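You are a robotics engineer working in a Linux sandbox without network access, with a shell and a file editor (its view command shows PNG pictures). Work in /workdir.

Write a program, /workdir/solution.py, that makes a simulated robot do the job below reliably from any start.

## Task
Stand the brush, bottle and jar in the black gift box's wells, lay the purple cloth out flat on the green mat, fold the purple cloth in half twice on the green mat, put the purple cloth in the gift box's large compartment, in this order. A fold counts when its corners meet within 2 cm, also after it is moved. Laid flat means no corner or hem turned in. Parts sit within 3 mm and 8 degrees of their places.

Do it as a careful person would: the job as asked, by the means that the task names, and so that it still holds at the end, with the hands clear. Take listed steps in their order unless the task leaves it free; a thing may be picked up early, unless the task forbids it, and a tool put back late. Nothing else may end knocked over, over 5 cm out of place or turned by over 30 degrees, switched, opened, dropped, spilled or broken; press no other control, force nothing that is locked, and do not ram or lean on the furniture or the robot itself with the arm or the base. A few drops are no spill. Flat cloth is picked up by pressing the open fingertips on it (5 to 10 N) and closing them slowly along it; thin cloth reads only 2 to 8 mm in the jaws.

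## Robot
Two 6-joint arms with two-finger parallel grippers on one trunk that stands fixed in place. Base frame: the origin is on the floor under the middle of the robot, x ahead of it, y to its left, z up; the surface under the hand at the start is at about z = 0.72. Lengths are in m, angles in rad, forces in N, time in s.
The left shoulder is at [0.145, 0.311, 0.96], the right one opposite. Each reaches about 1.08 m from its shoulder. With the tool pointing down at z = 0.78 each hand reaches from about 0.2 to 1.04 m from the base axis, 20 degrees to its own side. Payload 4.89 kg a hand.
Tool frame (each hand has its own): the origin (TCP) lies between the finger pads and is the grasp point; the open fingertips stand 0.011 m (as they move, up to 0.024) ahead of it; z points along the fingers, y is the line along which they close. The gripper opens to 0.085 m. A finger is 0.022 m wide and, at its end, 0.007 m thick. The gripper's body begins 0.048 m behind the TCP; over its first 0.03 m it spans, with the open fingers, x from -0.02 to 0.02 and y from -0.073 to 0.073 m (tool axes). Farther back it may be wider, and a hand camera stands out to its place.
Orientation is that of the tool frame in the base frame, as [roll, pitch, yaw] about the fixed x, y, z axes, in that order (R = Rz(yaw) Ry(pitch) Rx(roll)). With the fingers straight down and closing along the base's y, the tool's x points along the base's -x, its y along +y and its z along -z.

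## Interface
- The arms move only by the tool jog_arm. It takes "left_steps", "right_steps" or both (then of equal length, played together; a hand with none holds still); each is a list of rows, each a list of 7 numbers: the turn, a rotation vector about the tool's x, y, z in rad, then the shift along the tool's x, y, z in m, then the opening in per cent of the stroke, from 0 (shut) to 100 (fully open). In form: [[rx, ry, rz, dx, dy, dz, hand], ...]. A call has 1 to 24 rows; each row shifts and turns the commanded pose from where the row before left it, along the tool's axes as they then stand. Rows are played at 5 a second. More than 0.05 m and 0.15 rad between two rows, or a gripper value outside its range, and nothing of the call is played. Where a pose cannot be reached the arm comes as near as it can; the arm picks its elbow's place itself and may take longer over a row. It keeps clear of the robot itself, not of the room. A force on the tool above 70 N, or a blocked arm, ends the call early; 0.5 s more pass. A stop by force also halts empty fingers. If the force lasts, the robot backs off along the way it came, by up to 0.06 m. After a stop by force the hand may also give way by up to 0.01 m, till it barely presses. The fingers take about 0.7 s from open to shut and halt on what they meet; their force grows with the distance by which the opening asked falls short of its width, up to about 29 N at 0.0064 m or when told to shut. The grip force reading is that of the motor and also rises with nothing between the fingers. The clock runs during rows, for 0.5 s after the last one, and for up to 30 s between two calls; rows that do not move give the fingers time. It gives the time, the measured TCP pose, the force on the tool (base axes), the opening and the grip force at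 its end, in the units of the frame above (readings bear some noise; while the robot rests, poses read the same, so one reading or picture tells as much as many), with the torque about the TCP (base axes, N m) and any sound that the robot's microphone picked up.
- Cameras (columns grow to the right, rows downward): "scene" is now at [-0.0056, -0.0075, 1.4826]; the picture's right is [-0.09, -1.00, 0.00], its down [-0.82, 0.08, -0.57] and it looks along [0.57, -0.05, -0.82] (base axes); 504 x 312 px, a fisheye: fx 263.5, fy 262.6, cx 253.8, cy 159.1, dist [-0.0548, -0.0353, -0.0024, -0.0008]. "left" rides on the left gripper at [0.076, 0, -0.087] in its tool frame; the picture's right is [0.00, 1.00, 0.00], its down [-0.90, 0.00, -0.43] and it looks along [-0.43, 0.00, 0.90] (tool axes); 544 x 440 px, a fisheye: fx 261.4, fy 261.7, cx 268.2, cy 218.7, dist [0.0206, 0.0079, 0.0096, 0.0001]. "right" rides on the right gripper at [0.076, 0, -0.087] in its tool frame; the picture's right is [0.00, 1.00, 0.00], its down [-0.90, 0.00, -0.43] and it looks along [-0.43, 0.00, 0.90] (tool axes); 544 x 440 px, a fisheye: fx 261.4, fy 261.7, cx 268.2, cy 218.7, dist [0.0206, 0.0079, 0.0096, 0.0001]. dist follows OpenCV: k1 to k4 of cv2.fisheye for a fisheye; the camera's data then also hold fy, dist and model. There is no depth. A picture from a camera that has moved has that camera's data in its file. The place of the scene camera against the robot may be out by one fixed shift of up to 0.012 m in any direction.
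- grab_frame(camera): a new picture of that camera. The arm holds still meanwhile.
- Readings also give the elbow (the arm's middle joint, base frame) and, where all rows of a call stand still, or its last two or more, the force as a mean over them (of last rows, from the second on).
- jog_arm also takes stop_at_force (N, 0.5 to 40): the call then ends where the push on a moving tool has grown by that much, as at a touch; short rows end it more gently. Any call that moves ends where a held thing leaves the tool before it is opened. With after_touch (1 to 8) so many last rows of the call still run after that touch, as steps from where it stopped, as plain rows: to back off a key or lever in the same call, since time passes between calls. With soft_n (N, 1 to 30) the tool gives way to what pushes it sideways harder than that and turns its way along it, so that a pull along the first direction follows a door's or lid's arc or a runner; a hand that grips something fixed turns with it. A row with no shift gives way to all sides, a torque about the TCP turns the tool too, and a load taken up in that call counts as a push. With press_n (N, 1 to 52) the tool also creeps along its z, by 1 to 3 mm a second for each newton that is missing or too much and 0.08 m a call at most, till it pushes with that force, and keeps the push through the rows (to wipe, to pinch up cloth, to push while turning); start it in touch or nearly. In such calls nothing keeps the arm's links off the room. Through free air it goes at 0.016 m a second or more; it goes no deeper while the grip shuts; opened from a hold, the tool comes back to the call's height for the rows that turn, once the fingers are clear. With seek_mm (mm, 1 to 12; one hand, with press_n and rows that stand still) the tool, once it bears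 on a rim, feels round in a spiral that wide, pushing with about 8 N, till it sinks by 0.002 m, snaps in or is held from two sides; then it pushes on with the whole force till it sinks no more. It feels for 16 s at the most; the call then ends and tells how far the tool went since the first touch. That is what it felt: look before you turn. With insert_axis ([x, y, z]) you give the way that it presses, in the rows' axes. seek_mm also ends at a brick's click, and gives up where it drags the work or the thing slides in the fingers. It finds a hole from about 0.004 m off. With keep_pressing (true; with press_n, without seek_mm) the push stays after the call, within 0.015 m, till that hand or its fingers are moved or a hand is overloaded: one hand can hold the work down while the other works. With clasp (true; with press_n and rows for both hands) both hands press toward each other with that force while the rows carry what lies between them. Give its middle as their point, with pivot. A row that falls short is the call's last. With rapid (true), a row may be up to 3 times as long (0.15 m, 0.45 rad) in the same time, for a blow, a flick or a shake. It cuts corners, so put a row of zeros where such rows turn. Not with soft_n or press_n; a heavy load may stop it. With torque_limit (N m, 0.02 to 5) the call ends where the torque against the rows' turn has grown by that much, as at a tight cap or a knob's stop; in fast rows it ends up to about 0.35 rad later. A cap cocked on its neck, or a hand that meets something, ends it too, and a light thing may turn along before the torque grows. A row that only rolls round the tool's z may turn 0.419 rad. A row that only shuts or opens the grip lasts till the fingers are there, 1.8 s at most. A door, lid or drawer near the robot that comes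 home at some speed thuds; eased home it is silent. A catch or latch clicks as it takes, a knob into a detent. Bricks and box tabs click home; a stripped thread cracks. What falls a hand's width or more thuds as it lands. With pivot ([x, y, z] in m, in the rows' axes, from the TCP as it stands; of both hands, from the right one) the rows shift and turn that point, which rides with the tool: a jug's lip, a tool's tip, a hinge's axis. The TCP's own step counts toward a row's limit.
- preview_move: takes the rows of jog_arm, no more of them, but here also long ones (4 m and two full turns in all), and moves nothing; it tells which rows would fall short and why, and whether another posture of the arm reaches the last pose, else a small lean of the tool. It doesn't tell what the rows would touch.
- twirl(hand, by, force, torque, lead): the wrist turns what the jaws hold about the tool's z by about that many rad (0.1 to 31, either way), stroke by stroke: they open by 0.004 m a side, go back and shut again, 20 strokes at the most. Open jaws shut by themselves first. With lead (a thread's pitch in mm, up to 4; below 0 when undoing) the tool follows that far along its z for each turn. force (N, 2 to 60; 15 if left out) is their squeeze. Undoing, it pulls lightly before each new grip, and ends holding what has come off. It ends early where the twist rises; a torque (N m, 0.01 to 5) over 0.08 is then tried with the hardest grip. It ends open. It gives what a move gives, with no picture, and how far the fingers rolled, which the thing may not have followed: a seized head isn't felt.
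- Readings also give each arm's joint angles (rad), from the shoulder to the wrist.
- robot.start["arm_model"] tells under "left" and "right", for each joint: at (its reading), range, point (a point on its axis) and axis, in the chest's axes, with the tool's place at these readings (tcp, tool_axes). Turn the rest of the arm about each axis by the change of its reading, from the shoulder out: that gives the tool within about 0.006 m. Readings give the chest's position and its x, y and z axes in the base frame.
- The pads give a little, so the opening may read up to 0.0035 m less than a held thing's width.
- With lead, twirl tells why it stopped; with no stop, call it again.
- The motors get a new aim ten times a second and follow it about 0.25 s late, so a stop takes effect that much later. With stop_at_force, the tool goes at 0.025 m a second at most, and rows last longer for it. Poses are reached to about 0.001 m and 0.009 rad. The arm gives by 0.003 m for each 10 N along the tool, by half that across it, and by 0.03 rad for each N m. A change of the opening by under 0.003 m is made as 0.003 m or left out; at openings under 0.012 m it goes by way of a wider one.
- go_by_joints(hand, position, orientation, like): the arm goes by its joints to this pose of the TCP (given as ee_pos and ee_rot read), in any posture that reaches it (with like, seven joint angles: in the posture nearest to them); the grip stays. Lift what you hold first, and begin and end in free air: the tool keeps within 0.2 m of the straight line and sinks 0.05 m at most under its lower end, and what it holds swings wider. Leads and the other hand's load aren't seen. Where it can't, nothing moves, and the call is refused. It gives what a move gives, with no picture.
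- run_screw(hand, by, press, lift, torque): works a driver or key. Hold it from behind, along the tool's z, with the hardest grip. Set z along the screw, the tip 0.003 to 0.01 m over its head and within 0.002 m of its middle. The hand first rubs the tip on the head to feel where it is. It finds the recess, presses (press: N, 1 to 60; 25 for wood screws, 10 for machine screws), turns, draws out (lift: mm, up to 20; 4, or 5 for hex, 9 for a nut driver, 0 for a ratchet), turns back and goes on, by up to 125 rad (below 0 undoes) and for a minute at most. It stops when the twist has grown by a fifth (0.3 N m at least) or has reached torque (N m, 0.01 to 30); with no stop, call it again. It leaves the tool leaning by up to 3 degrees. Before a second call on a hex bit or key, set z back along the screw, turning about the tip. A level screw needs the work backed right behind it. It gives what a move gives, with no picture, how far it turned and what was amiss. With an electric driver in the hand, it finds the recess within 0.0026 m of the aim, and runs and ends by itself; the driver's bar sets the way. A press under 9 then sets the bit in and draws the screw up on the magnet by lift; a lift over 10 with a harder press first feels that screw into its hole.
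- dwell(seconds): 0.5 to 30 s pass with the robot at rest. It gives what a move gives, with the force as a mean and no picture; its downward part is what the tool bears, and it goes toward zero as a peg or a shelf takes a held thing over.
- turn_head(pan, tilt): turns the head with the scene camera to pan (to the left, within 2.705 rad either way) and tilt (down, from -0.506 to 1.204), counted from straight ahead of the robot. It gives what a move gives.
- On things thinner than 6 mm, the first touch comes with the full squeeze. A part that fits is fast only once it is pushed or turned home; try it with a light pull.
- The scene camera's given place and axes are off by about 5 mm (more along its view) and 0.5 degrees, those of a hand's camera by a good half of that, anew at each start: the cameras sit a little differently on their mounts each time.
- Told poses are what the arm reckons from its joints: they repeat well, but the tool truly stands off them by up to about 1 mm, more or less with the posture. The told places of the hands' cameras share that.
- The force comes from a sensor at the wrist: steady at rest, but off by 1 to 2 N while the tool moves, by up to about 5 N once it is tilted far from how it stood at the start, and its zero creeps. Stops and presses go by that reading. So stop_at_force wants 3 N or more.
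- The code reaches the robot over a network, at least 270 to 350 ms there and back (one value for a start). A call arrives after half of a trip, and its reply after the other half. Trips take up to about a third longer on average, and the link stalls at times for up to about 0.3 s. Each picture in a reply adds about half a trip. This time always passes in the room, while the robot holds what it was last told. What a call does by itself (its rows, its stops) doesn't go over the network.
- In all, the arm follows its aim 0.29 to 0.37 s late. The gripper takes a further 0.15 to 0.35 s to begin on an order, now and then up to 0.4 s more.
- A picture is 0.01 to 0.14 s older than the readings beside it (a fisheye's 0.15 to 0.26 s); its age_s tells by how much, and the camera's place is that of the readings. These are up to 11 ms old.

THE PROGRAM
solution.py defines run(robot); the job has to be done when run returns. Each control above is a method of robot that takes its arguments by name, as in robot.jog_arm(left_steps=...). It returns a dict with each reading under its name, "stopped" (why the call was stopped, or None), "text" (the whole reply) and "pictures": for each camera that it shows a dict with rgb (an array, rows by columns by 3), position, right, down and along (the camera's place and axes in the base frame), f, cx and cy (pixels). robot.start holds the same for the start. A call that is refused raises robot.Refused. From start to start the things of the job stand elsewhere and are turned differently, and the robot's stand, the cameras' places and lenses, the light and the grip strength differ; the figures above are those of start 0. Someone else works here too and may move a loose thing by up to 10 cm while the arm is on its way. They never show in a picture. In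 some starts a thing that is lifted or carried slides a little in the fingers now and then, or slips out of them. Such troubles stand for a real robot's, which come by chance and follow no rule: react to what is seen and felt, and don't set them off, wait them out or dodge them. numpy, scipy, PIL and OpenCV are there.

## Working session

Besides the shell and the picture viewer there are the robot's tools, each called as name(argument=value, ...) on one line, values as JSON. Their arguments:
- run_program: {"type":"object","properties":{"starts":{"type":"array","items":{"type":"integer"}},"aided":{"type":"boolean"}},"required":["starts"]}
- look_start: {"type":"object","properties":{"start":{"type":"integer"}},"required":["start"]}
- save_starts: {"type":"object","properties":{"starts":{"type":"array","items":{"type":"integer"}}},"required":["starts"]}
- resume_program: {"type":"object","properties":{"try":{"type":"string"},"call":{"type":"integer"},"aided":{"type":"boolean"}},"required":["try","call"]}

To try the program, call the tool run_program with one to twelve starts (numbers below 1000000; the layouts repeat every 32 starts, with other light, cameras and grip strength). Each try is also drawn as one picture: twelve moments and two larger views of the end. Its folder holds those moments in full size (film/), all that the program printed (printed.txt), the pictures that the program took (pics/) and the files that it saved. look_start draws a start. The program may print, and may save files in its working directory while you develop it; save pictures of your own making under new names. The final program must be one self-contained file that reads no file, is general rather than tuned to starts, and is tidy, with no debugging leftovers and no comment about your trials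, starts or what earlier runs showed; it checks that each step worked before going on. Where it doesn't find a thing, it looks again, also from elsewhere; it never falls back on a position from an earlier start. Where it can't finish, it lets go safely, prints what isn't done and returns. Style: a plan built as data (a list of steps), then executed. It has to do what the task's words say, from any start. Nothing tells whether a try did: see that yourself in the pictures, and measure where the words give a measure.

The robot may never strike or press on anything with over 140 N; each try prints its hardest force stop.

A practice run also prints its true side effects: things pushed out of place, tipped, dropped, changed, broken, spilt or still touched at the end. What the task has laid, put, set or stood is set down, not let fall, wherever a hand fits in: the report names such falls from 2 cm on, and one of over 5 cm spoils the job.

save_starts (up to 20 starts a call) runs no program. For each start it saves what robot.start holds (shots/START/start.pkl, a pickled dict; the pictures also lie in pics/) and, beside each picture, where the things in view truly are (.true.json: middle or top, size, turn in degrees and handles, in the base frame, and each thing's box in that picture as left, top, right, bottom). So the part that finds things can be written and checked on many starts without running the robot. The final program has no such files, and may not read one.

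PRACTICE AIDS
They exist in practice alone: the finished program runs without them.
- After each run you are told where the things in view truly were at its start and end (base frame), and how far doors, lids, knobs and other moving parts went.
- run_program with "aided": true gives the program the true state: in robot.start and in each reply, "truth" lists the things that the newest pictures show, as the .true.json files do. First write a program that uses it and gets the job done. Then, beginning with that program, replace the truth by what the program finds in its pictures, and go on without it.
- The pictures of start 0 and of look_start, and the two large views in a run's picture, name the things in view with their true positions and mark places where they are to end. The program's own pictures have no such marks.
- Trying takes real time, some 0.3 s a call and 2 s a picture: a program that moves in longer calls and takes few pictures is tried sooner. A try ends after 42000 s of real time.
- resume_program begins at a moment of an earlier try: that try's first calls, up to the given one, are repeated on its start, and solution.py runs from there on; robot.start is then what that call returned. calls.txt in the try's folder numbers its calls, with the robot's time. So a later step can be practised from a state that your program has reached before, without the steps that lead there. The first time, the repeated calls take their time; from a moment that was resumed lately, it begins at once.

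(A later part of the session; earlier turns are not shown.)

run_program(starts=[128,130,133,135,138,141,144,147,149,152,153,159], aided=true)

```text
start 128: the program ran to its end; ended at 995 s after 399 calls; force stops 0; side effects: none; picture: runs/025_start128/film.png
truly, at the start (base frame, m): black gift box middle [0.73, 0.13, 0.743], turned 90.0 degrees; velvet brush middle [0.896, -0.034, 0.742], turned 61.0 degrees; cleaner bottle middle [0.88, 0.171, 0.766], turned -15.0 degrees; stylus gel jar middle [0.912, 0.237, 0.74], turned 135.0 degrees; purple cloth middle [0.537, -0.596, 0.741], its own corners [[0.641, -0.587, 0.721], [0.548, -0.605, 0.721], [0.419, -0.675, 0.73], [0.581, -0.542, 0.73]], 18% lying open; green mat top [0.76, -0.26, 0.72], turned 90.0 degrees; gift box's large compartment top [0.73, 0.085, 0.732], turned 90.0 degrees; paperback book middle [0.528, 0.63, 0.93], turned 90.0 degrees; paperback book middle [0.533, 0.632, 0.906], turned 94.0 degrees; paperback book middle [0.528, 0.627, 0.879], turned 91.0 degrees; paperback book middle [0.528, 0.628, 0.852], turned 91.0 degrees; orange t-shirt middle [0.459, 0.352, 0.752], its own corners (two of the hem, then the upper outer ends) [[0.455, 0.431, 0.721], [0.463, 0.359, 0.721], [0.361, 0.303, 0.721], [0.536, 0.407, 0.721]], the middle of its top edge [0.437, 0.268, 0.725], 20% lying open
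truly, at the end (base frame, m): black gift box middle [0.73, 0.13, 0.743], turned 90.0 degrees; velvet brush middle [0.696, 0.224, 0.751], turned 90.0 degrees; cleaner bottle middle [0.791, 0.203, 0.774], turned -6.0 degrees; stylus gel jar middle [0.789, 0.25, 0.748], turned 50.0 degrees; purple cloth middle [0.747, 0.086, 0.736], its own corners [[0.822, 0.019, 0.735], [0.824, 0.026, 0.735], [0.814, 0.02, 0.738], [0.816, 0.019, 0.733]], 26% lying open; green mat top [0.76, -0.26, 0.72], turned 90.0 degrees; gift box's large compartment top [0.73, 0.085, 0.732], turned 90.0 degrees; paperback book middle [0.528, 0.63, 0.93], turned 90.0 degrees; paperback book middle [0.533, 0.632, 0.906], turned 94.0 degrees; paperback book middle [0.528, 0.627, 0.879], turned 91.0 degrees; paperback book middle [0.528, 0.628, 0.852], turned 91.0 degrees; orange t-shirt middle [0.459, 0.352, 0.752], its own corners (two of the hem, then the upper outer ends) [[0.455, 0.431, 0.721], [0.463, 0.359, 0.721], [0.361, 0.303, 0.721], [0.536, 0.407, 0.721]], the middle of its top edge [0.437, 0.268, 0.725], 20% lying open

start 130: the program ran to its end; ended at 1087 s after 428 calls; force stops 0; side effects: none; picture: runs/025_start130/film.png
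truly, at the start (base frame, m): black gift box middle [0.751, 0.199, 0.743], turned -89.0 degrees; velvet brush middle [0.921, -0.079, 0.743], turned -91.0 degrees; cleaner bottle middle [0.915, 0.138, 0.766], turned 170.0 degrees; stylus gel jar middle [0.907, 0.207, 0.74], turned 146.0 degrees; purple cloth middle [0.583, -0.651, 0.74], its own corners [[0.691, -0.626, 0.721], [0.602, -0.651, 0.721], [0.52, -0.732, 0.721], [0.613, -0.59, 0.75]], 18% lying open; green mat top [0.81, -0.31, 0.72], turned 90.0 degrees; gift box's large compartment top [0.751, 0.244, 0.732], turned -89.0 degrees; orange t-shirt middle [0.509, 0.302, 0.752], its own corners (two of the hem, then the upper outer ends) [[0.505, 0.381, 0.721], [0.513, 0.309, 0.721], [0.411, 0.253, 0.721], [0.586, 0.357, 0.721]], the middle of its top edge [0.487, 0.218, 0.725], 20% lying open; care set board middle [0.835, 0.074, 0.724], turned 88.0 degrees; paperback book middle [0.578, 0.58, 0.93], turned 90.0 degrees; paperback book middle [0.583, 0.582, 0.906], turned 94.0 degrees; paperback book middle [0.578, 0.577, 0.879], turned 91.0 degrees; paperback book middle [0.578, 0.578, 0.852], turned 91.0 degrees
truly, at the end (base frame, m): black gift box middle [0.751, 0.199, 0.743], turned -89.0 degrees; velvet brush middle [0.787, 0.105, 0.751], turned -90.0 degrees; cleaner bottle middle [0.691, 0.125, 0.774], turned 174.0 degrees; stylus gel jar middle [0.691, 0.078, 0.748], turned 58.0 degrees; purple cloth middle [0.77, 0.243, 0.736], its own corners [[0.835, 0.175, 0.733], [0.836, 0.179, 0.745], [0.843, 0.176, 0.735], [0.842, 0.179, 0.733]], 27% lying open; green mat top [0.81, -0.31, 0.72], turned 90.0 degrees; gift box's large compartment top [0.751, 0.244, 0.732], turned -89.0 degrees;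 paperback book middle [0.578, 0.58, 0.93], turned 90.0 degrees; paperback book middle [0.583, 0.582, 0.906], turned 94.0 degrees; paperback book middle [0.578, 0.577, 0.879], turned 91.0 degrees; paperback book middle [0.578, 0.578, 0.852], turned 91.0 degrees; orange t-shirt middle [0.509, 0.302, 0.752], its own corners (two of the hem, then the upper outer ends) [[0.505, 0.381, 0.721], [0.513, 0.309, 0.721], [0.411, 0.253, 0.721], [0.586, 0.357, 0.721]], the middle of its top edge [0.487, 0.218, 0.725], 20% lying open

start 133: the program ran to its end; ended at 1221 s after 496 calls; force stops 0; side effects: none; picture: runs/025_start133/film.png
truly, at the start (base frame, m): black gift box middle [0.716, 0.2, 0.743], turned -4.0 degrees; velvet brush middle [0.897, 0.027, 0.743], turned 179.0 degrees; cleaner bottle middle [0.891, -0.09, 0.758], turned -97.0 degrees; stylus gel jar middle [0.808, 0.011, 0.74], turned -163.0 degrees; purple cloth middle [0.555, -0.628, 0.739], its own corners [[0.661, -0.62, 0.725], [0.546, -0.628, 0.721], [0.469, -0.739, 0.721], [0.613, -0.571, 0.721]], 23% lying open; green mat top [0.76, -0.31, 0.72], turned 90.0 degrees; gift box's large compartment top [0.671, 0.202, 0.732], turned -4.0 degrees; orange t-shirt middle [0.459, 0.302, 0.752], its own corners (two of the hem, then the upper outer ends) [[0.455, 0.381, 0.721], [0.463, 0.309, 0.721], [0.361, 0.253, 0.721], [0.536, 0.357, 0.721]], the middle of its top edge [0.437, 0.218, 0.725], 20% lying open; care set board middle [0.78, 0.104, 0.724], turned 89.0 degrees
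truly, at the end (base frame, m): black gift box middle [0.716, 0.2, 0.743], turned -4.0 degrees; velvet brush middle [0.814, 0.228, 0.751], turned -4.0 degrees; cleaner bottle middle [0.787, 0.135, 0.774], turned -80.0 degrees; stylus gel jar middle [0.832, 0.132, 0.748], turned -156.0 degrees; purple cloth middle [0.675, 0.219, 0.736], its own corners [[0.748, 0.287, 0.745], [0.746, 0.288, 0.736], [0.751, 0.276, 0.733], [0.742, 0.276, 0.742]], 26% lying open; green mat top [0.76, -0.31, 0.72], turned 90.0 degrees; gift box's large compartment top [0.671, 0.202, 0.732], turned -4.0 degrees; paperback book middle [0.528, 0.58, 0.93], turned 90.0 degrees; paperback book middle [0.533, 0.582, 0.906], turned 94.0 degrees; paperback book middle [0.528, 0.577, 0.879], turned 91.0 degrees; paperback book middle [0.528, 0.578, 0.852], turned 91.0 degrees; orange t-shirt middle [0.459, 0.302, 0.752], its own corners (two of the hem, then the upper outer ends) [[0.455, 0.381, 0.721], [0.463, 0.309, 0.721], [0.361, 0.253, 0.721], [0.536, 0.357, 0.721]], the middle of its top edge [0.437, 0.218, 0.725], 20% lying open

start 135: the program ran to its end; ended at 1950 s after 796 calls; force stops 0; side effects: none; picture: runs/025_start135/film.png
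truly, at the start (base frame, m): black gift box middle [0.511, -0.369, 0.743], turned -85.0 degrees; velvet brush middle [0.334, -0.25, 0.743], turned 12.0 degrees; cleaner bottle middle [0.374, -0.367, 0.766], turned 177.0 degrees; stylus gel jar middle [0.368, -0.494, 0.74], turned -48.0 degrees; purple cloth middle [0.644, 0.309, 0.744], its own corners [[0.517, 0.267, 0.731], [0.661, 0.279, 0.721], [0.695, 0.431, 0.723], [0.653, 0.242, 0.721]], 18% lying open; green mat top [0.44, 0.01, 0.72], turned -90.0 degrees; gift box's large compartment top [0.506, -0.324, 0.732], turned -85.0 degrees; care set board middle [0.456, -0.374, 0.724], turned -85.0 degrees; orange t-shirt middle [0.741, -0.602, 0.752], its own corners (two of the hem, then the upper outer ends) [[0.745, -0.681, 0.721], [0.737, -0.609, 0.721], [0.839, -0.553, 0.721], [0.664, -0.657, 0.721]], the middle of its top edge [0.763, -0.518, 0.725], 20% lying open
truly, at the end (base frame, m): black gift box middle [0.512, -0.371, 0.743], turned -85.0 degrees; velvet brush middle [0.554, -0.463, 0.751], turned 95.0 degrees; cleaner bottle middle [0.459, -0.45, 0.774], turned 169.0 degrees; stylus gel jar middle [0.463, -0.496, 0.748], turned -85.0 degrees; purple cloth middle [0.523, -0.328, 0.736], its own corners [[0.595, -0.263, 0.734], [0.597, -0.26, 0.737], [0.588, -0.253, 0.74], [0.588, -0.258, 0.733]], 27% lying open; green mat top [0.44, 0.01, 0.72], turned -90.0 degrees; gift box's large compartment top [0.508, -0.327, 0.732], turned -85.0 degrees
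truly, parts that move: white carton back bottom flap turns from 90 (shut) to 0 (open) degrees: 0 at the start, 0 to 0 on the way, 0 at the end; white carton front bottom flap turns from 90 (shut) to 0 (open) degrees: 0 at the start, 0 to 0 on the way, 0 at the end; white carton left bottom flap turns from 90 (shut) to 0 (open) degrees: 0 at the start, 0 to 0 on the way, 0 at the end
even up the layers of the purple cloth: the inner layer of the purple cloth does not reach its fold

start 138: the program ran to its end; ended at 1146 s after 462 calls; force stops 0; side effects: none; picture: runs/025_start138/film.png
truly, at the start (base frame, m): black gift box middle [0.69, 0.172, 0.743], turned -87.0 degrees; velvet brush middle [0.903, 0.105, 0.743], turned -180.0 degrees; cleaner bottle middle [0.899, -0.031, 0.736], turned -2.0 degrees; stylus gel jar middle [0.859, 0.244, 0.74], turned 88.0 degrees; purple cloth middle [0.564, -0.538, 0.742], its own corners [[0.654, -0.496, 0.721], [0.551, -0.524, 0.721], [0.49, -0.629, 0.721], [0.544, -0.448, 0.725]], 19% lying open; green mat top [0.76, -0.21, 0.72], turned 90.0 degrees; gift box's large compartment top [0.688, 0.217, 0.732], turned -87.0 degrees; care set board middle [0.785, 0.18, 0.724], turned 90.0 degrees; orange t-shirt middle [0.459, 0.402, 0.752], its own corners (two of the hem, then the upper outer ends) [[0.455, 0.481, 0.721], [0.463, 0.409, 0.721], [0.361, 0.353, 0.721], [0.536, 0.457, 0.721]], the middle of its top edge [0.437, 0.318, 0.725], 20% lying open
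truly, at the end (base frame, m): black gift box middle [0.691, 0.174, 0.743], turned -88.0 degrees; velvet brush middle [0.729, 0.08, 0.751], turned -88.0 degrees; cleaner bottle middle [0.634, 0.099, 0.774], turned 164.0 degrees; stylus gel jar middle [0.637, 0.052, 0.748], turned 6.0 degrees; purple cloth middle [0.702, 0.224, 0.737], its own corners [[0.778, 0.163, 0.75], [0.778, 0.163, 0.737], [0.778, 0.156, 0.734], [0.768, 0.157, 0.733]], 25% lying open; green mat top [0.76, -0.21, 0.72], turned 90.0 degrees; gift box's large compartment top [0.689, 0.219, 0.732], turned -88.0 degrees; paperback book middle [0.528, 0.68, 0.93], turned 90.0 degrees; paperback book middle [0.533, 0.682, 0.906], turned 94.0 degrees; paperback book middle [0.528, 0.677, 0.879], turned 91.0 degrees; paperback book middle [0.528, 0.678, 0.852], turned 91.0 degrees; orange t-shirt middle [0.459, 0.402, 0.752], its own corners (two of the hem, then the upper outer ends) [[0.455, 0.481, 0.721], [0.463, 0.409, 0.721], [0.361, 0.353, 0.721], [0.536, 0.457, 0.721]], the middle of its top edge [0.437, 0.318, 0.725], 20% lying open

start 141: the program ran to its end; ended at 871 s after 356 calls; force stops 0; side effects: none; picture: runs/025_start141/film.png
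truly, at the start (base frame, m): black gift box middle [0.537, -0.314, 0.743], turned 160.0 degrees; velvet brush middle [0.336, -0.295, 0.743], turned -2.0 degrees; cleaner bottle middle [0.332, -0.415, 0.766], turned -92.0 degrees; stylus gel jar middle [0.367, -0.489, 0.74], turned -63.0 degrees; purple cloth middle [0.73, 0.309, 0.741], its own corners [[0.623, 0.308, 0.726], [0.736, 0.311, 0.721], [0.825, 0.399, 0.724], [0.692, 0.253, 0.721]], 19% lying open; green mat top [0.44, 0.01, 0.72], turned -90.0 degrees; gift box's large compartment top [0.579, -0.33, 0.732], turned 160.0 degrees; care set board middle [0.452, -0.374, 0.724], turned -92.0 degrees
truly, at the end (base frame, m): black gift box middle [0.537, -0.314, 0.743], turned 160.0 degrees; velvet brush middle [0.435, -0.313, 0.751], turned -20.0 degrees; cleaner bottle middle [0.488, -0.233, 0.774], turned -73.0 degrees; stylus gel jar middle [0.445, -0.216, 0.748], turned -27.0 degrees; purple cloth middle [0.589, -0.333, 0.736], its own corners [[0.677, -0.291, 0.734], [0.678, -0.299, 0.742], [0.677, -0.295, 0.743], [0.674, -0.292, 0.733]], 26% lying open; green mat top [0.44, 0.01, 0.72], turned -90.0 degrees; gift box's large compartment top [0.579, -0.33, 0.732], turned 160.0 degrees
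truly, parts that move: white carton back bottom flap turns from 90 (shut) to 0 (open) degrees: 0 at the start, 0 to 0 on the way, 0 at the end; white carton front bottom flap turns from 90 (shut) to 0 (open) degrees: 0 at the start, 0 to 0 on the way, 0 at the end; white carton left bottom flap turns from 90 (shut) to 0 (open) degrees: 0 at the start, 0 to 0 on the way, 0 at the end

start 144: the program ran to its end; ended at 1399 s after 574 calls; force stops 0; side effects: none; picture: runs/025_start144/film.png
truly, at the start (base frame, m): black gift box middle [0.723, -0.01, 0.743], turned 82.0 degrees; velvet brush middle [0.87, -0.178, 0.743], turned -118.0 degrees; cleaner bottle middle [0.918, 0.026, 0.766], turned 174.0 degrees; stylus gel jar middle [0.91, 0.099, 0.74], turned 37.0 degrees; purple cloth middle [0.451, -0.755, 0.737], its own corners [[0.579, -0.744, 0.722], [0.472, -0.747, 0.721], [0.356, -0.854, 0.721], [0.448, -0.664, 0.721]], 30% lying open; green mat top [0.76, -0.41, 0.72], turned 90.0 degrees; gift box's large compartment top [0.717, -0.054, 0.732], turned 82.0 degrees; care set board middle [0.778, -0.018, 0.724], turned 82.0 degrees; orange t-shirt middle [0.459, 0.202, 0.752], its own corners (two of the hem, then the upper outer ends) [[0.455, 0.281, 0.721], [0.463, 0.209, 0.721], [0.361, 0.153, 0.721], [0.536, 0.257, 0.721]], the middle of its top edge [0.437, 0.118, 0.725], 20% lying open; paperback book middle [0.528, 0.48, 0.93], turned 90.0 degrees; paperback book middle [0.533, 0.482, 0.906], turned 94.0 degrees; paperback book middle [0.528, 0.477, 0.879], turned 91.0 degrees
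truly, at the end (base frame, m): black gift box middle [0.727, -0.004, 0.743], turned 83.0 degrees; velvet brush middle [0.705, 0.094, 0.751], turned -97.0 degrees; cleaner bottle middle [0.795, 0.062, 0.774], turned 163.0 degrees; stylus gel jar middle [0.801, 0.107, 0.748], turned -106.0 degrees; purple cloth middle [0.737, -0.05, 0.736], its own corners [[0.8, -0.125, 0.746], [0.794, -0.125, 0.733], [0.8, -0.124, 0.733], [0.804, -0.122, 0.733]], 27% lying open; green mat top [0.76, -0.41, 0.72], turned 90.0 degrees; gift box's large compartment top [0.722, -0.049, 0.732], turned 83.0 degrees; paperback book middle [0.528, 0.48, 0.93], turned 90.0 degrees; paperback book middle [0.533, 0.482, 0.906], turned 94.0 degrees; paperback book middle [0.528, 0.477, 0.879], turned 91.0 degrees; paperback book middle [0.528, 0.478, 0.852], turned 91.0 degrees

start 147: the program ran to its end; ended at 1580 s after 619 calls; force stops 0; side effects: none; picture: runs/025_start147/film.png
truly, at the start (base frame, m): black gift box middle [0.73, -0.039, 0.743], turned 92.0 degrees; velvet brush middle [0.917, -0.118, 0.743], turned -169.0 degrees; cleaner bottle middle [0.937, 0.0, 0.766], turned 154.0 degrees; stylus gel jar middle [0.9, 0.094, 0.74], turned -51.0 degrees; purple cloth middle [0.58, -0.675, 0.74], its own corners [[0.721, -0.648, 0.727], [0.583, -0.673, 0.721], [0.52, -0.789, 0.721], [0.568, -0.591, 0.721]], 29% lying open; green mat top [0.81, -0.36, 0.72], turned 90.0 degrees; gift box's large compartment top [0.731, -0.084, 0.732], turned 92.0 degrees; care set board middle [0.801, 0.002, 0.724], turned 99.0 degrees; orange t-shirt middle [0.509, 0.252, 0.752], its own corners (two of the hem, then the upper outer ends) [[0.505, 0.331,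 0.721], [0.513, 0.259, 0.721], [0.411, 0.203, 0.721], [0.586, 0.307, 0.721]], the middle of its top edge [0.487, 0.168, 0.725], 20% lying open
truly, at the end (base frame, m): black gift box middle [0.732, -0.019, 0.743], turned 88.0 degrees; velvet brush middle [0.702, 0.077, 0.751], turned -92.0 degrees; cleaner bottle middle [0.794, 0.053, 0.774], turned 148.0 degrees; stylus gel jar middle [0.796, 0.098, 0.748], turned -127.0 degrees; purple cloth middle [0.586, -0.615, 0.735], its own corners [[0.658, -0.548, 0.721], [0.526, -0.573, 0.743], [0.635, -0.523, 0.721], [0.647, -0.543, 0.727]], 26% lying open; green mat top [0.81, -0.36, 0.72], turned 90.0 degrees; gift box's large compartment top [0.73, -0.064, 0.732], turned 88.0 degrees; paperback book middle [0.578, 0.53, 0.93], turned 90.0 degrees; paperback book middle [0.583, 0.532, 0.906], turned 94.0 degrees; paperback book middle [0.578, 0.527, 0.879], turned 91.0 degrees; paperback book middle [0.578, 0.528, 0.852], turned 91.0 degrees
fold the purple cloth in half: the fingers did not catch all layers on the line of the fold
fold the purple cloth in half: the fingers did not catch all layers on the line of the fold
even up the layers of the purple cloth: the inner layer of the purple cloth does not reach its fold
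lay the purple cloth out flat on the green mat: the purple cloth does not come flat
lay the purple cloth out flat on the green mat: the purple cloth does not come flat
lay the purple cloth out flat on the green mat: the purple cloth does not come flat

start 149: the program ran to its end; ended at 1216 s after 493 calls; force stops 0; side effects: none; picture: runs/025_start149/film.png
truly, at the start (base frame, m): black gift box middle [0.48, -0.365, 0.743], turned -84.0 degrees; velvet brush middle [0.29, -0.248, 0.743], turned -155.0 degrees; cleaner bottle middle [0.34, -0.412, 0.766], turned 31.0 degrees; stylus gel jar middle [0.326, -0.35, 0.74], turned -129.0 degrees; purple cloth middle [0.67, 0.315, 0.74], its own corners [[0.574, 0.264, 0.721], [0.659, 0.326, 0.721], [0.751, 0.434, 0.725], [0.684, 0.228, 0.721]], 23% lying open; green mat top [0.44, 0.01, 0.72], turned -90.0 degrees; gift box's large compartment top [0.476, -0.321, 0.732], turned -84.0 degrees; orange t-shirt middle [0.74, -0.602, 0.752], its own corners (two of the hem, then the upper outer ends) [[0.745, -0.681, 0.721], [0.737, -0.609, 0.721], [0.839, -0.553, 0.721], [0.664, -0.657, 0.721]], the middle of its top edge [0.763, -0.519, 0.725], 20% lying open; care set board middle [0.426, -0.371, 0.724], turned -84.0 degrees
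truly, at the end (base frame, m): black gift box middle [0.479, -0.365, 0.743], turned -84.0 degrees; velvet brush middle [0.523, -0.456, 0.751], turned -84.0 degrees; cleaner bottle middle [0.427, -0.444, 0.774], turned 32.0 degrees; stylus gel jar middle [0.432, -0.491, 0.748], turned 159.0 degrees; purple cloth middle [0.476, -0.317, 0.737], its own corners [[0.542, -0.242, 0.738], [0.54, -0.245, 0.74], [0.53, -0.237, 0.733], [0.543, -0.247, 0.735]], 26% lying open; green mat top [0.44, 0.01, 0.72], turned -90.0 degrees; gift box's large compartment top [0.475, -0.32, 0.732], turned -84.0 degrees
truly, parts that move: white carton back bottom flap turns from 90 (shut) to 0 (open) degrees: 0 at the start, 0 to 0 on the way, 0 at the end; white carton left bottom flap turns from 90 (shut) to 0 (open) degrees: 0 at the start, 0 to 0 on the way, 0 at the end

start 152: the program ran to its end; ended at 1056 s after 441 calls; force stops 0; side effects: none; picture: runs/025_start152/film.png
truly, at the start (base frame, m): black gift box middle [0.72, 0.103, 0.743], turned -2.0 degrees; velvet brush middle [0.942, 0.006, 0.743], turned -91.0 degrees; cleaner bottle middle [0.904, 0.132, 0.766], turned 0.0 degrees; stylus gel jar middle [0.72, 0.254, 0.74], turned 152.0 degrees; purple cloth middle [0.529, -0.561, 0.74], its own corners [[0.646, -0.552, 0.721], [0.54, -0.573, 0.721], [0.436, -0.656, 0.721], [0.562, -0.499, 0.721]], 20% lying open; green mat top [0.81, -0.26, 0.72], turned 90.0 degrees; gift box's large compartment top [0.675, 0.104, 0.732], turned -2.0 degrees; orange t-shirt middle [0.509, 0.352, 0.752], its own corners (two of the hem, then the upper outer ends) [[0.505, 0.431, 0.721], [0.513, 0.359, 0.721], [0.411, 0.303, 0.721], [0.586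, 0.407, 0.721]], the middle of its top edge [0.487, 0.268, 0.725], 20% lying open; care set board middle [0.825, 0.132, 0.724], turned 86.0 degrees
truly, at the end (base frame, m): black gift box middle [0.72, 0.103, 0.743], turned -2.0 degrees; velvet brush middle [0.817, 0.133, 0.751], turned 178.0 degrees; cleaner bottle middle [0.793, 0.04, 0.774], turned -10.0 degrees; stylus gel jar middle [0.838, 0.038, 0.748], turned -139.0 degrees; purple cloth middle [0.674, 0.096, 0.736], its own corners [[0.6, 0.028, 0.735], [0.606, 0.032, 0.733], [0.601, 0.031, 0.737], [0.603, 0.027, 0.736]], 27% lying open; green mat top [0.81, -0.26, 0.72], turned 90.0 degrees; gift box's large compartment top [0.675, 0.104, 0.732], turned -2.0 degrees; paperback book middle [0.578, 0.63, 0.93], turned 90.0 degrees; paperback book middle [0.583, 0.632, 0.906], turned 94.0 degrees; paperback book middle [0.578, 0.627, 0.879], turned 91.0 degrees; paperback book middle [0.578, 0.628, 0.852], turned 91.0 degrees; orange t-shirt middle [0.509, 0.352, 0.752], its own corners (two of the hem, then the upper outer ends) [[0.505, 0.431, 0.721], [0.513, 0.359, 0.721], [0.411, 0.303, 0.721], [0.586, 0.407, 0.721]], the middle of its top edge [0.487, 0.268, 0.725], 20% lying open
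stand the brush in its well: it slipped from the fingers
stand the brush in its well: it slipped from the fingers
stand the jar in its well: the fingers missed the jar

start 153: the program ran to its end; ended at 999 s after 402 calls; force stops 2, the hardest at 70 N; side effects: none; picture: runs/025_start153/film.png
truly, at the start (base frame, m): black gift box middle [0.491, -0.673, 0.743], turned 102.0 degrees; velvet brush middle [0.357, -0.424, 0.743], turned -135.0 degrees; cleaner bottle middle [0.308, -0.692, 0.766], turned 123.0 degrees; stylus gel jar middle [0.33, -0.549, 0.74], turned 147.0 degrees; purple cloth middle [0.672, 0.102, 0.74], its own corners [[0.561, 0.078, 0.721], [0.658, 0.106, 0.721], [0.776, 0.203, 0.721], [0.645, 0.035, 0.743]], 21% lying open; green mat top [0.44, -0.19, 0.72], turned -90.0 degrees; gift box's large compartment top [0.501, -0.716, 0.732], turned 102.0 degrees
truly, at the end (base frame, m): black gift box middle [0.487, -0.673, 0.743], turned 99.0 degrees; velvet brush middle [0.438, -0.586, 0.751], turned -81.0 degrees; cleaner bottle middle [0.533, -0.59, 0.774], turned 160.0 degrees; stylus gel jar middle [0.526, -0.545, 0.748], turned 117.0 degrees; purple cloth middle [0.492, -0.727, 0.736], its own corners [[0.436, -0.811, 0.741], [0.438, -0.809, 0.735], [0.436, -0.8, 0.733], [0.436, -0.805, 0.742]], 26% lying open; green mat top [0.44, -0.19, 0.72], turned -90.0 degrees; gift box's large compartment top [0.494, -0.717, 0.732], turned 99.0 degrees
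truly, parts that move: white carton left bottom flap turns from 90 (shut) to 0 (open) degrees: 0 at the start, 0 to 0 on the way, 0 at the end; white carton back bottom flap turns from 90 (shut) to 0 (open) degrees: 0 at the start, 0 to 0 on the way, 0 at the end; white carton front bottom flap turns from 90 (shut) to 0 (open) degrees: 0 at the start, 0 to 0 on the way, 0 at the end

start 159: the program ran to its end; ended at 1336 s after 528 calls; force stops 0; side effects: none; picture: runs/025_start159/film.png
truly, at the start (base frame, m): black gift box middle [0.901, -0.123, 0.743], turned -118.0 degrees; velvet brush middle [0.649, -0.219, 0.742], turned 34.0 degrees; cleaner bottle middle [0.752, -0.344, 0.766], turned -13.0 degrees; stylus gel jar middle [0.849, -0.429, 0.74], turned -45.0 degrees; purple cloth middle [0.527, 0.383, 0.739], its own corners [[0.468, 0.293, 0.721], [0.519, 0.368, 0.721], [0.529, 0.518, 0.721], [0.539, 0.314, 0.745]], 19% lying open; green mat top [0.587, 0.035, 0.72], turned -45.0 degrees; gift box's large compartment top [0.922, -0.083, 0.732], turned -118.0 degrees
truly, at the end (base frame, m): black gift box middle [0.9, -0.123, 0.743], turned -119.0 degrees; velvet brush middle [0.884, -0.223, 0.751], turned 61.0 degrees; cleaner bottle middle [0.812, -0.16, 0.774], turned 3.0 degrees; stylus gel jar middle [0.79, -0.2, 0.748], turned 25.0 degrees; purple cloth middle [0.927, -0.078, 0.736], its own corners [[1.017, -0.059, 0.736], [1.018, -0.048, 0.744], [1.023, -0.05, 0.737], [1.021, -0.049, 0.735]], 27% lying open; green mat top [0.587, 0.035, 0.72], turned -45.0 degrees; gift box's large compartment top [0.922, -0.084, 0.732], turned -119.0 degrees
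truly, parts that move: white carton left wall turns from 90 (shut) to 0 (open) degrees: 2 at the start, 2 to 2 on the way, 2 at the end; white carton left bottom flap turns from 90 (shut) to 0 (open) degrees: 0 at the start, 0 to 0 on the way, 0 at the end; white carton left top flap turns from 90 (shut) to 0 (open) degrees: 0 at the start, 0 to 0 on the way, 0 at the end; white carton front bottom flap turns from 90 (shut) to 0 (open) degrees: 0 at the start, 0 to 0 on the way, 0 at the end; white carton back bottom flap turns from 90 (shut) to 0 (open) degrees: 0 at the start, 0 to 0 on the way, 0 at the end
stand the bottle in its well: it slipped from the fingers
```

```bash
cd /workdir; cat t/flat.py | head -40; python t/flat.py 025; python t/po.py 025 | cut -c1-150; grep -h "real" runs/025_start*/log.txt | grep -v STEP
```

```text
import sys,re,glob
run=sys.argv[1]
for d in sorted(glob.glob(f'/workdir/runs/{run}_start*'),key=lambda r:int(r.split('start')[1])):
    L=open(d+'/log.txt').read().splitlines(); out=[]; t0=None
    for i,l in enumerate(L):
        m=re.match(r'\s*([\d.]+) (.*)',l)
        if not m: continue
        t=float(m[1]); r=m[2].strip()
        if t0 is None and ('PARTS DONE' in r or 'STEP lay' in r): t0=t
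        if t0 is None: continue
        k=re.match(r'(heap|kite|hem|rough) v (\d+) open ([\d.]+)',r)
        if k:
            s=f"{k[1][0].upper() if k[1]!='heap' else 'P'}{int(float(k[3])*100)}"
            if k[1]=='rough': s+='(%.0f)'%float(L[i+1].split('flaw')[1])
            out.append(s)
        elif r.startswith('span'): out.append('s'+str(int(float(r.split()[2])*1000)))
        elif r.startswith('iron'): out.append('i'+r.split()[1])
        elif r.startswith('slide'): out.append('slide')
        elif 'TROUBLE' in r: out.append('!'+r.split()[2][:4]+r.split()[-1][:4])
        elif r.startswith('flat v'): out.append(f'FLAT@{t-t0:.0f}')
        elif r.startswith('FOLDED1'): out.append('F1:'+'/'.join(re.findall(r'\((\d+),',r)))
        elif r.startswith('FOLDED2'): out.append('F2:'+r.split()[1])
    print(d.split('start')[1],' '.join(out))
128 P18 K44 !fingclot H45 s217 H67 s229 R95(16) H95 s218 R97(14) H97 s220 R95(12) i1 R98(8) FLAT@350 F1:11/3 F2:23 F2:16 F2:12
130 P18 K25 s225 H42 s196 H76 s197 R94(22) i1 R95(12) H95 s206 R95(20) i1 R97(9) R95(10) FLAT@442 F1:9/14 F2:19 F2:15 F2:13
133 P23 K43 s208 H88 s219 R92(62) i1 R94(68) i1 R93(76) H93 s213 R97(16) i1 R98(15) H98 s210 R95(20) i1 R97(22) i1 R97(17) i1 R97(19) slide R98(6) R99(6) FLAT@575 F1:10/6 F2:16 F2:15 F2:17
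135 P18 K31 s271 H47 s215 R94(13) H94 s206 R96(23) i1 R94(17) i1 R95(17) H95 s221 R97(9) FLAT@337 F1:6/8 F2:27 !innefold P27 K25 !isclot P28 K30 s213 H42 s220 R95(18) i1 R97(18) i1 R97(15) i1 P28 K33 s218 H34 s249 H37 s261 H47 s177 H63 s220 R92(11) i1 R95(12) H95 s232 R96(15) H96 s214 R92(23) i1 R97(6) R98(6) R97(7) FLAT@1339 F1:6/6 F2:21 F2:15 F2:14
138 P19 K37 s237 H37 s174 R93(17) i1 R95(9) slide R97(6) R98(7) R98(5) R98(7) FLAT@348 F1:10/9 F2:17 F2:23 F2:24 F2:21
141 P19 K34 s196 H68 s209 R94(20) i1 R97(10) i1 R98(7) FLAT@236 F1:6/5 F2:15 F2:17 F2:12
144 P30 K45 s235 H44 s198 P43 K37 s347 H46 s212 R92(17) H92 s224 R95(18) i1 R93(16) H93 s206 R94(17) i1 R96(14) H96 s217 R93(22) i1 R97(13) R95(11) R96(13) R95(13) FLAT@740 F1:7/7 F2:15 F2:17 F2:14
147 P28 K36 s307 H42 s179 H47 s217 P49 K46 s300 H60 s191 R91(28) i1 H90 s216 H89 s210 R94(24) i1 R96(12) i1 R98(9) slide R98(8) FLAT@665 !fingfold R95(10) FLAT@743 !fingfold H91 s218 R95(17) i1 R98(7) FLAT@903 F1:9/10 F2:26 !innefold P27 K22 !isclot P24 K25 !isclot !purpflat !purpflat !purpflat
149 P23 K33 s185 P31 K28 s224 P28 K47 s175 H87 s219 R94(23) i1 R97(26) i1 R96(26) H96 s219 R95(26) s207 i1 H73 s219 R98(7) FLAT@601 F1:4/7 F2:22 F2:24 F2:17
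152 P20 K38 s194 H73 s225 R97(13) i1 R99(11) slide R100(11) R100(6) FLAT@272 F1:8/4 F2:17 F2:12 F2:7
153 P21 K33 s257 H31 s297 H51 s217 R97(9) slide R96(14) H96 s219 R95(16) i1 R98(6) FLAT@349 F1:8/6 F2:21 F2:15 F2:14
159 P19 K34 s198 H33 s227 H55 s208 H85 s224 H92 s220 R98(10) H98 s206 R95(38) i1 R97(36) i1 R95(54) H95 s214 R94(25) i1 R96(17) R98(7) FLAT@629 F1:4/3 F2:18 F2:20 F2:14
025 128 0.046 (12, 0.024, 0.006) hem: in 26 off -3/-3 op 4.4 | spine: in 129 off -2/-2 op 4.4 [129. 125. 122. 135.] FOLDED2 23
025 130 0.045 (12, 0.022, 0.0084) hem: in 24 off 1/0 op 3.7 | spine: in 119 off -0/-1 op 3.7 [129. 133. 135. 127.] FOLDED2 19
025 133 0.045 (12, 0.022, 0.0084) hem: in 25 off -1/0 op 4.8 | spine: in 128 off -2/-0 op 4.4 [132. 134. 131. 128.] FOLDED2 16
025 135 0.046 (12, 0.024, 0.006) hem: in 25 off 0/-1 op 3.5 | spine: in 127 off 1/0 op 4.7 [127. 133. 130. 128.] FOLDED2 27
025 135 0.045 (12, 0.022, 0.0084) hem: in 25 off -1/1 op 3.1 | spine: in 122 off -2/-1 op 3.5 [132. 126. 128. 135.] FOLDED2 21
025 138 0.045 (12, 0.022, 0.0084) hem: in 25 off 1/-1 op 4.4 | spine: in 118 off 2/1 op 3.3 [132. 128. 133. 127.] FOLDED2 17
025 141 0.045 (12, 0.022, 0.0084) hem: in 24 off -0/-1 op 3.6 | spine: in 127 off -0/-1 op 4.0 [129. 132. 134. 133.] FOLDED2 15
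025 144 0.046 (12, 0.024, 0.006) hem: in 22 off 1/1 op 3.6 | spine: in 125 off 1/2 op 3.1 [128. 125. 127. 130.] FOLDED2 15
025 147 0.045 (12, 0.022, 0.0084) hem: in 20 off -5/-7 op 3.3 | spine: in 106 off 2/-0 op 4.8 [128. 120. 137. 128.] FOLDED2 26
025 149 0.045 (12, 0.022, 0.0084) hem: in 24 off 0/1 op 4.0 | spine: in 128 off -1/-1 op 4.0 [133. 133. 131. 131.] FOLDED2 22
025 152 0.046 (12, 0.024, 0.006) hem: in 26 off 2/2 op 3.0 | spine: in 131 off 1/1 op 4.9 [131. 133. 133. 135.] FOLDED2 17
025 153 0.045 (12, 0.022, 0.0084) hem: in 24 off 0/1 op 3.2 | spine: in 119 off -1/-1 op 3.6 [136. 131. 134. 131.] FOLDED2 21
025 159 0.045 (12, 0.022, 0.0084) hem: in 23 off 3/2 op 4.0 | spine: in 129 off 1/1 op 4.8 [131. 128. 130. 126.] FOLDED2 18
 994.8 real 5520.731519699097
1087.0 real 6518.231319904327
1221.2 real 6712.794615507126
1949.8 real 13261.367511749268
1146.2 real 5996.798198461533
 871.1 real 4365.716441392899
1398.5 real 8817.872722864151
1579.4 real 10469.094700336456
1216.2 real 8137.420792579651
1055.9 real 5016.186278104782
 998.8 real 5820.9978840351105
1336.3 real 8597.54713010788
```

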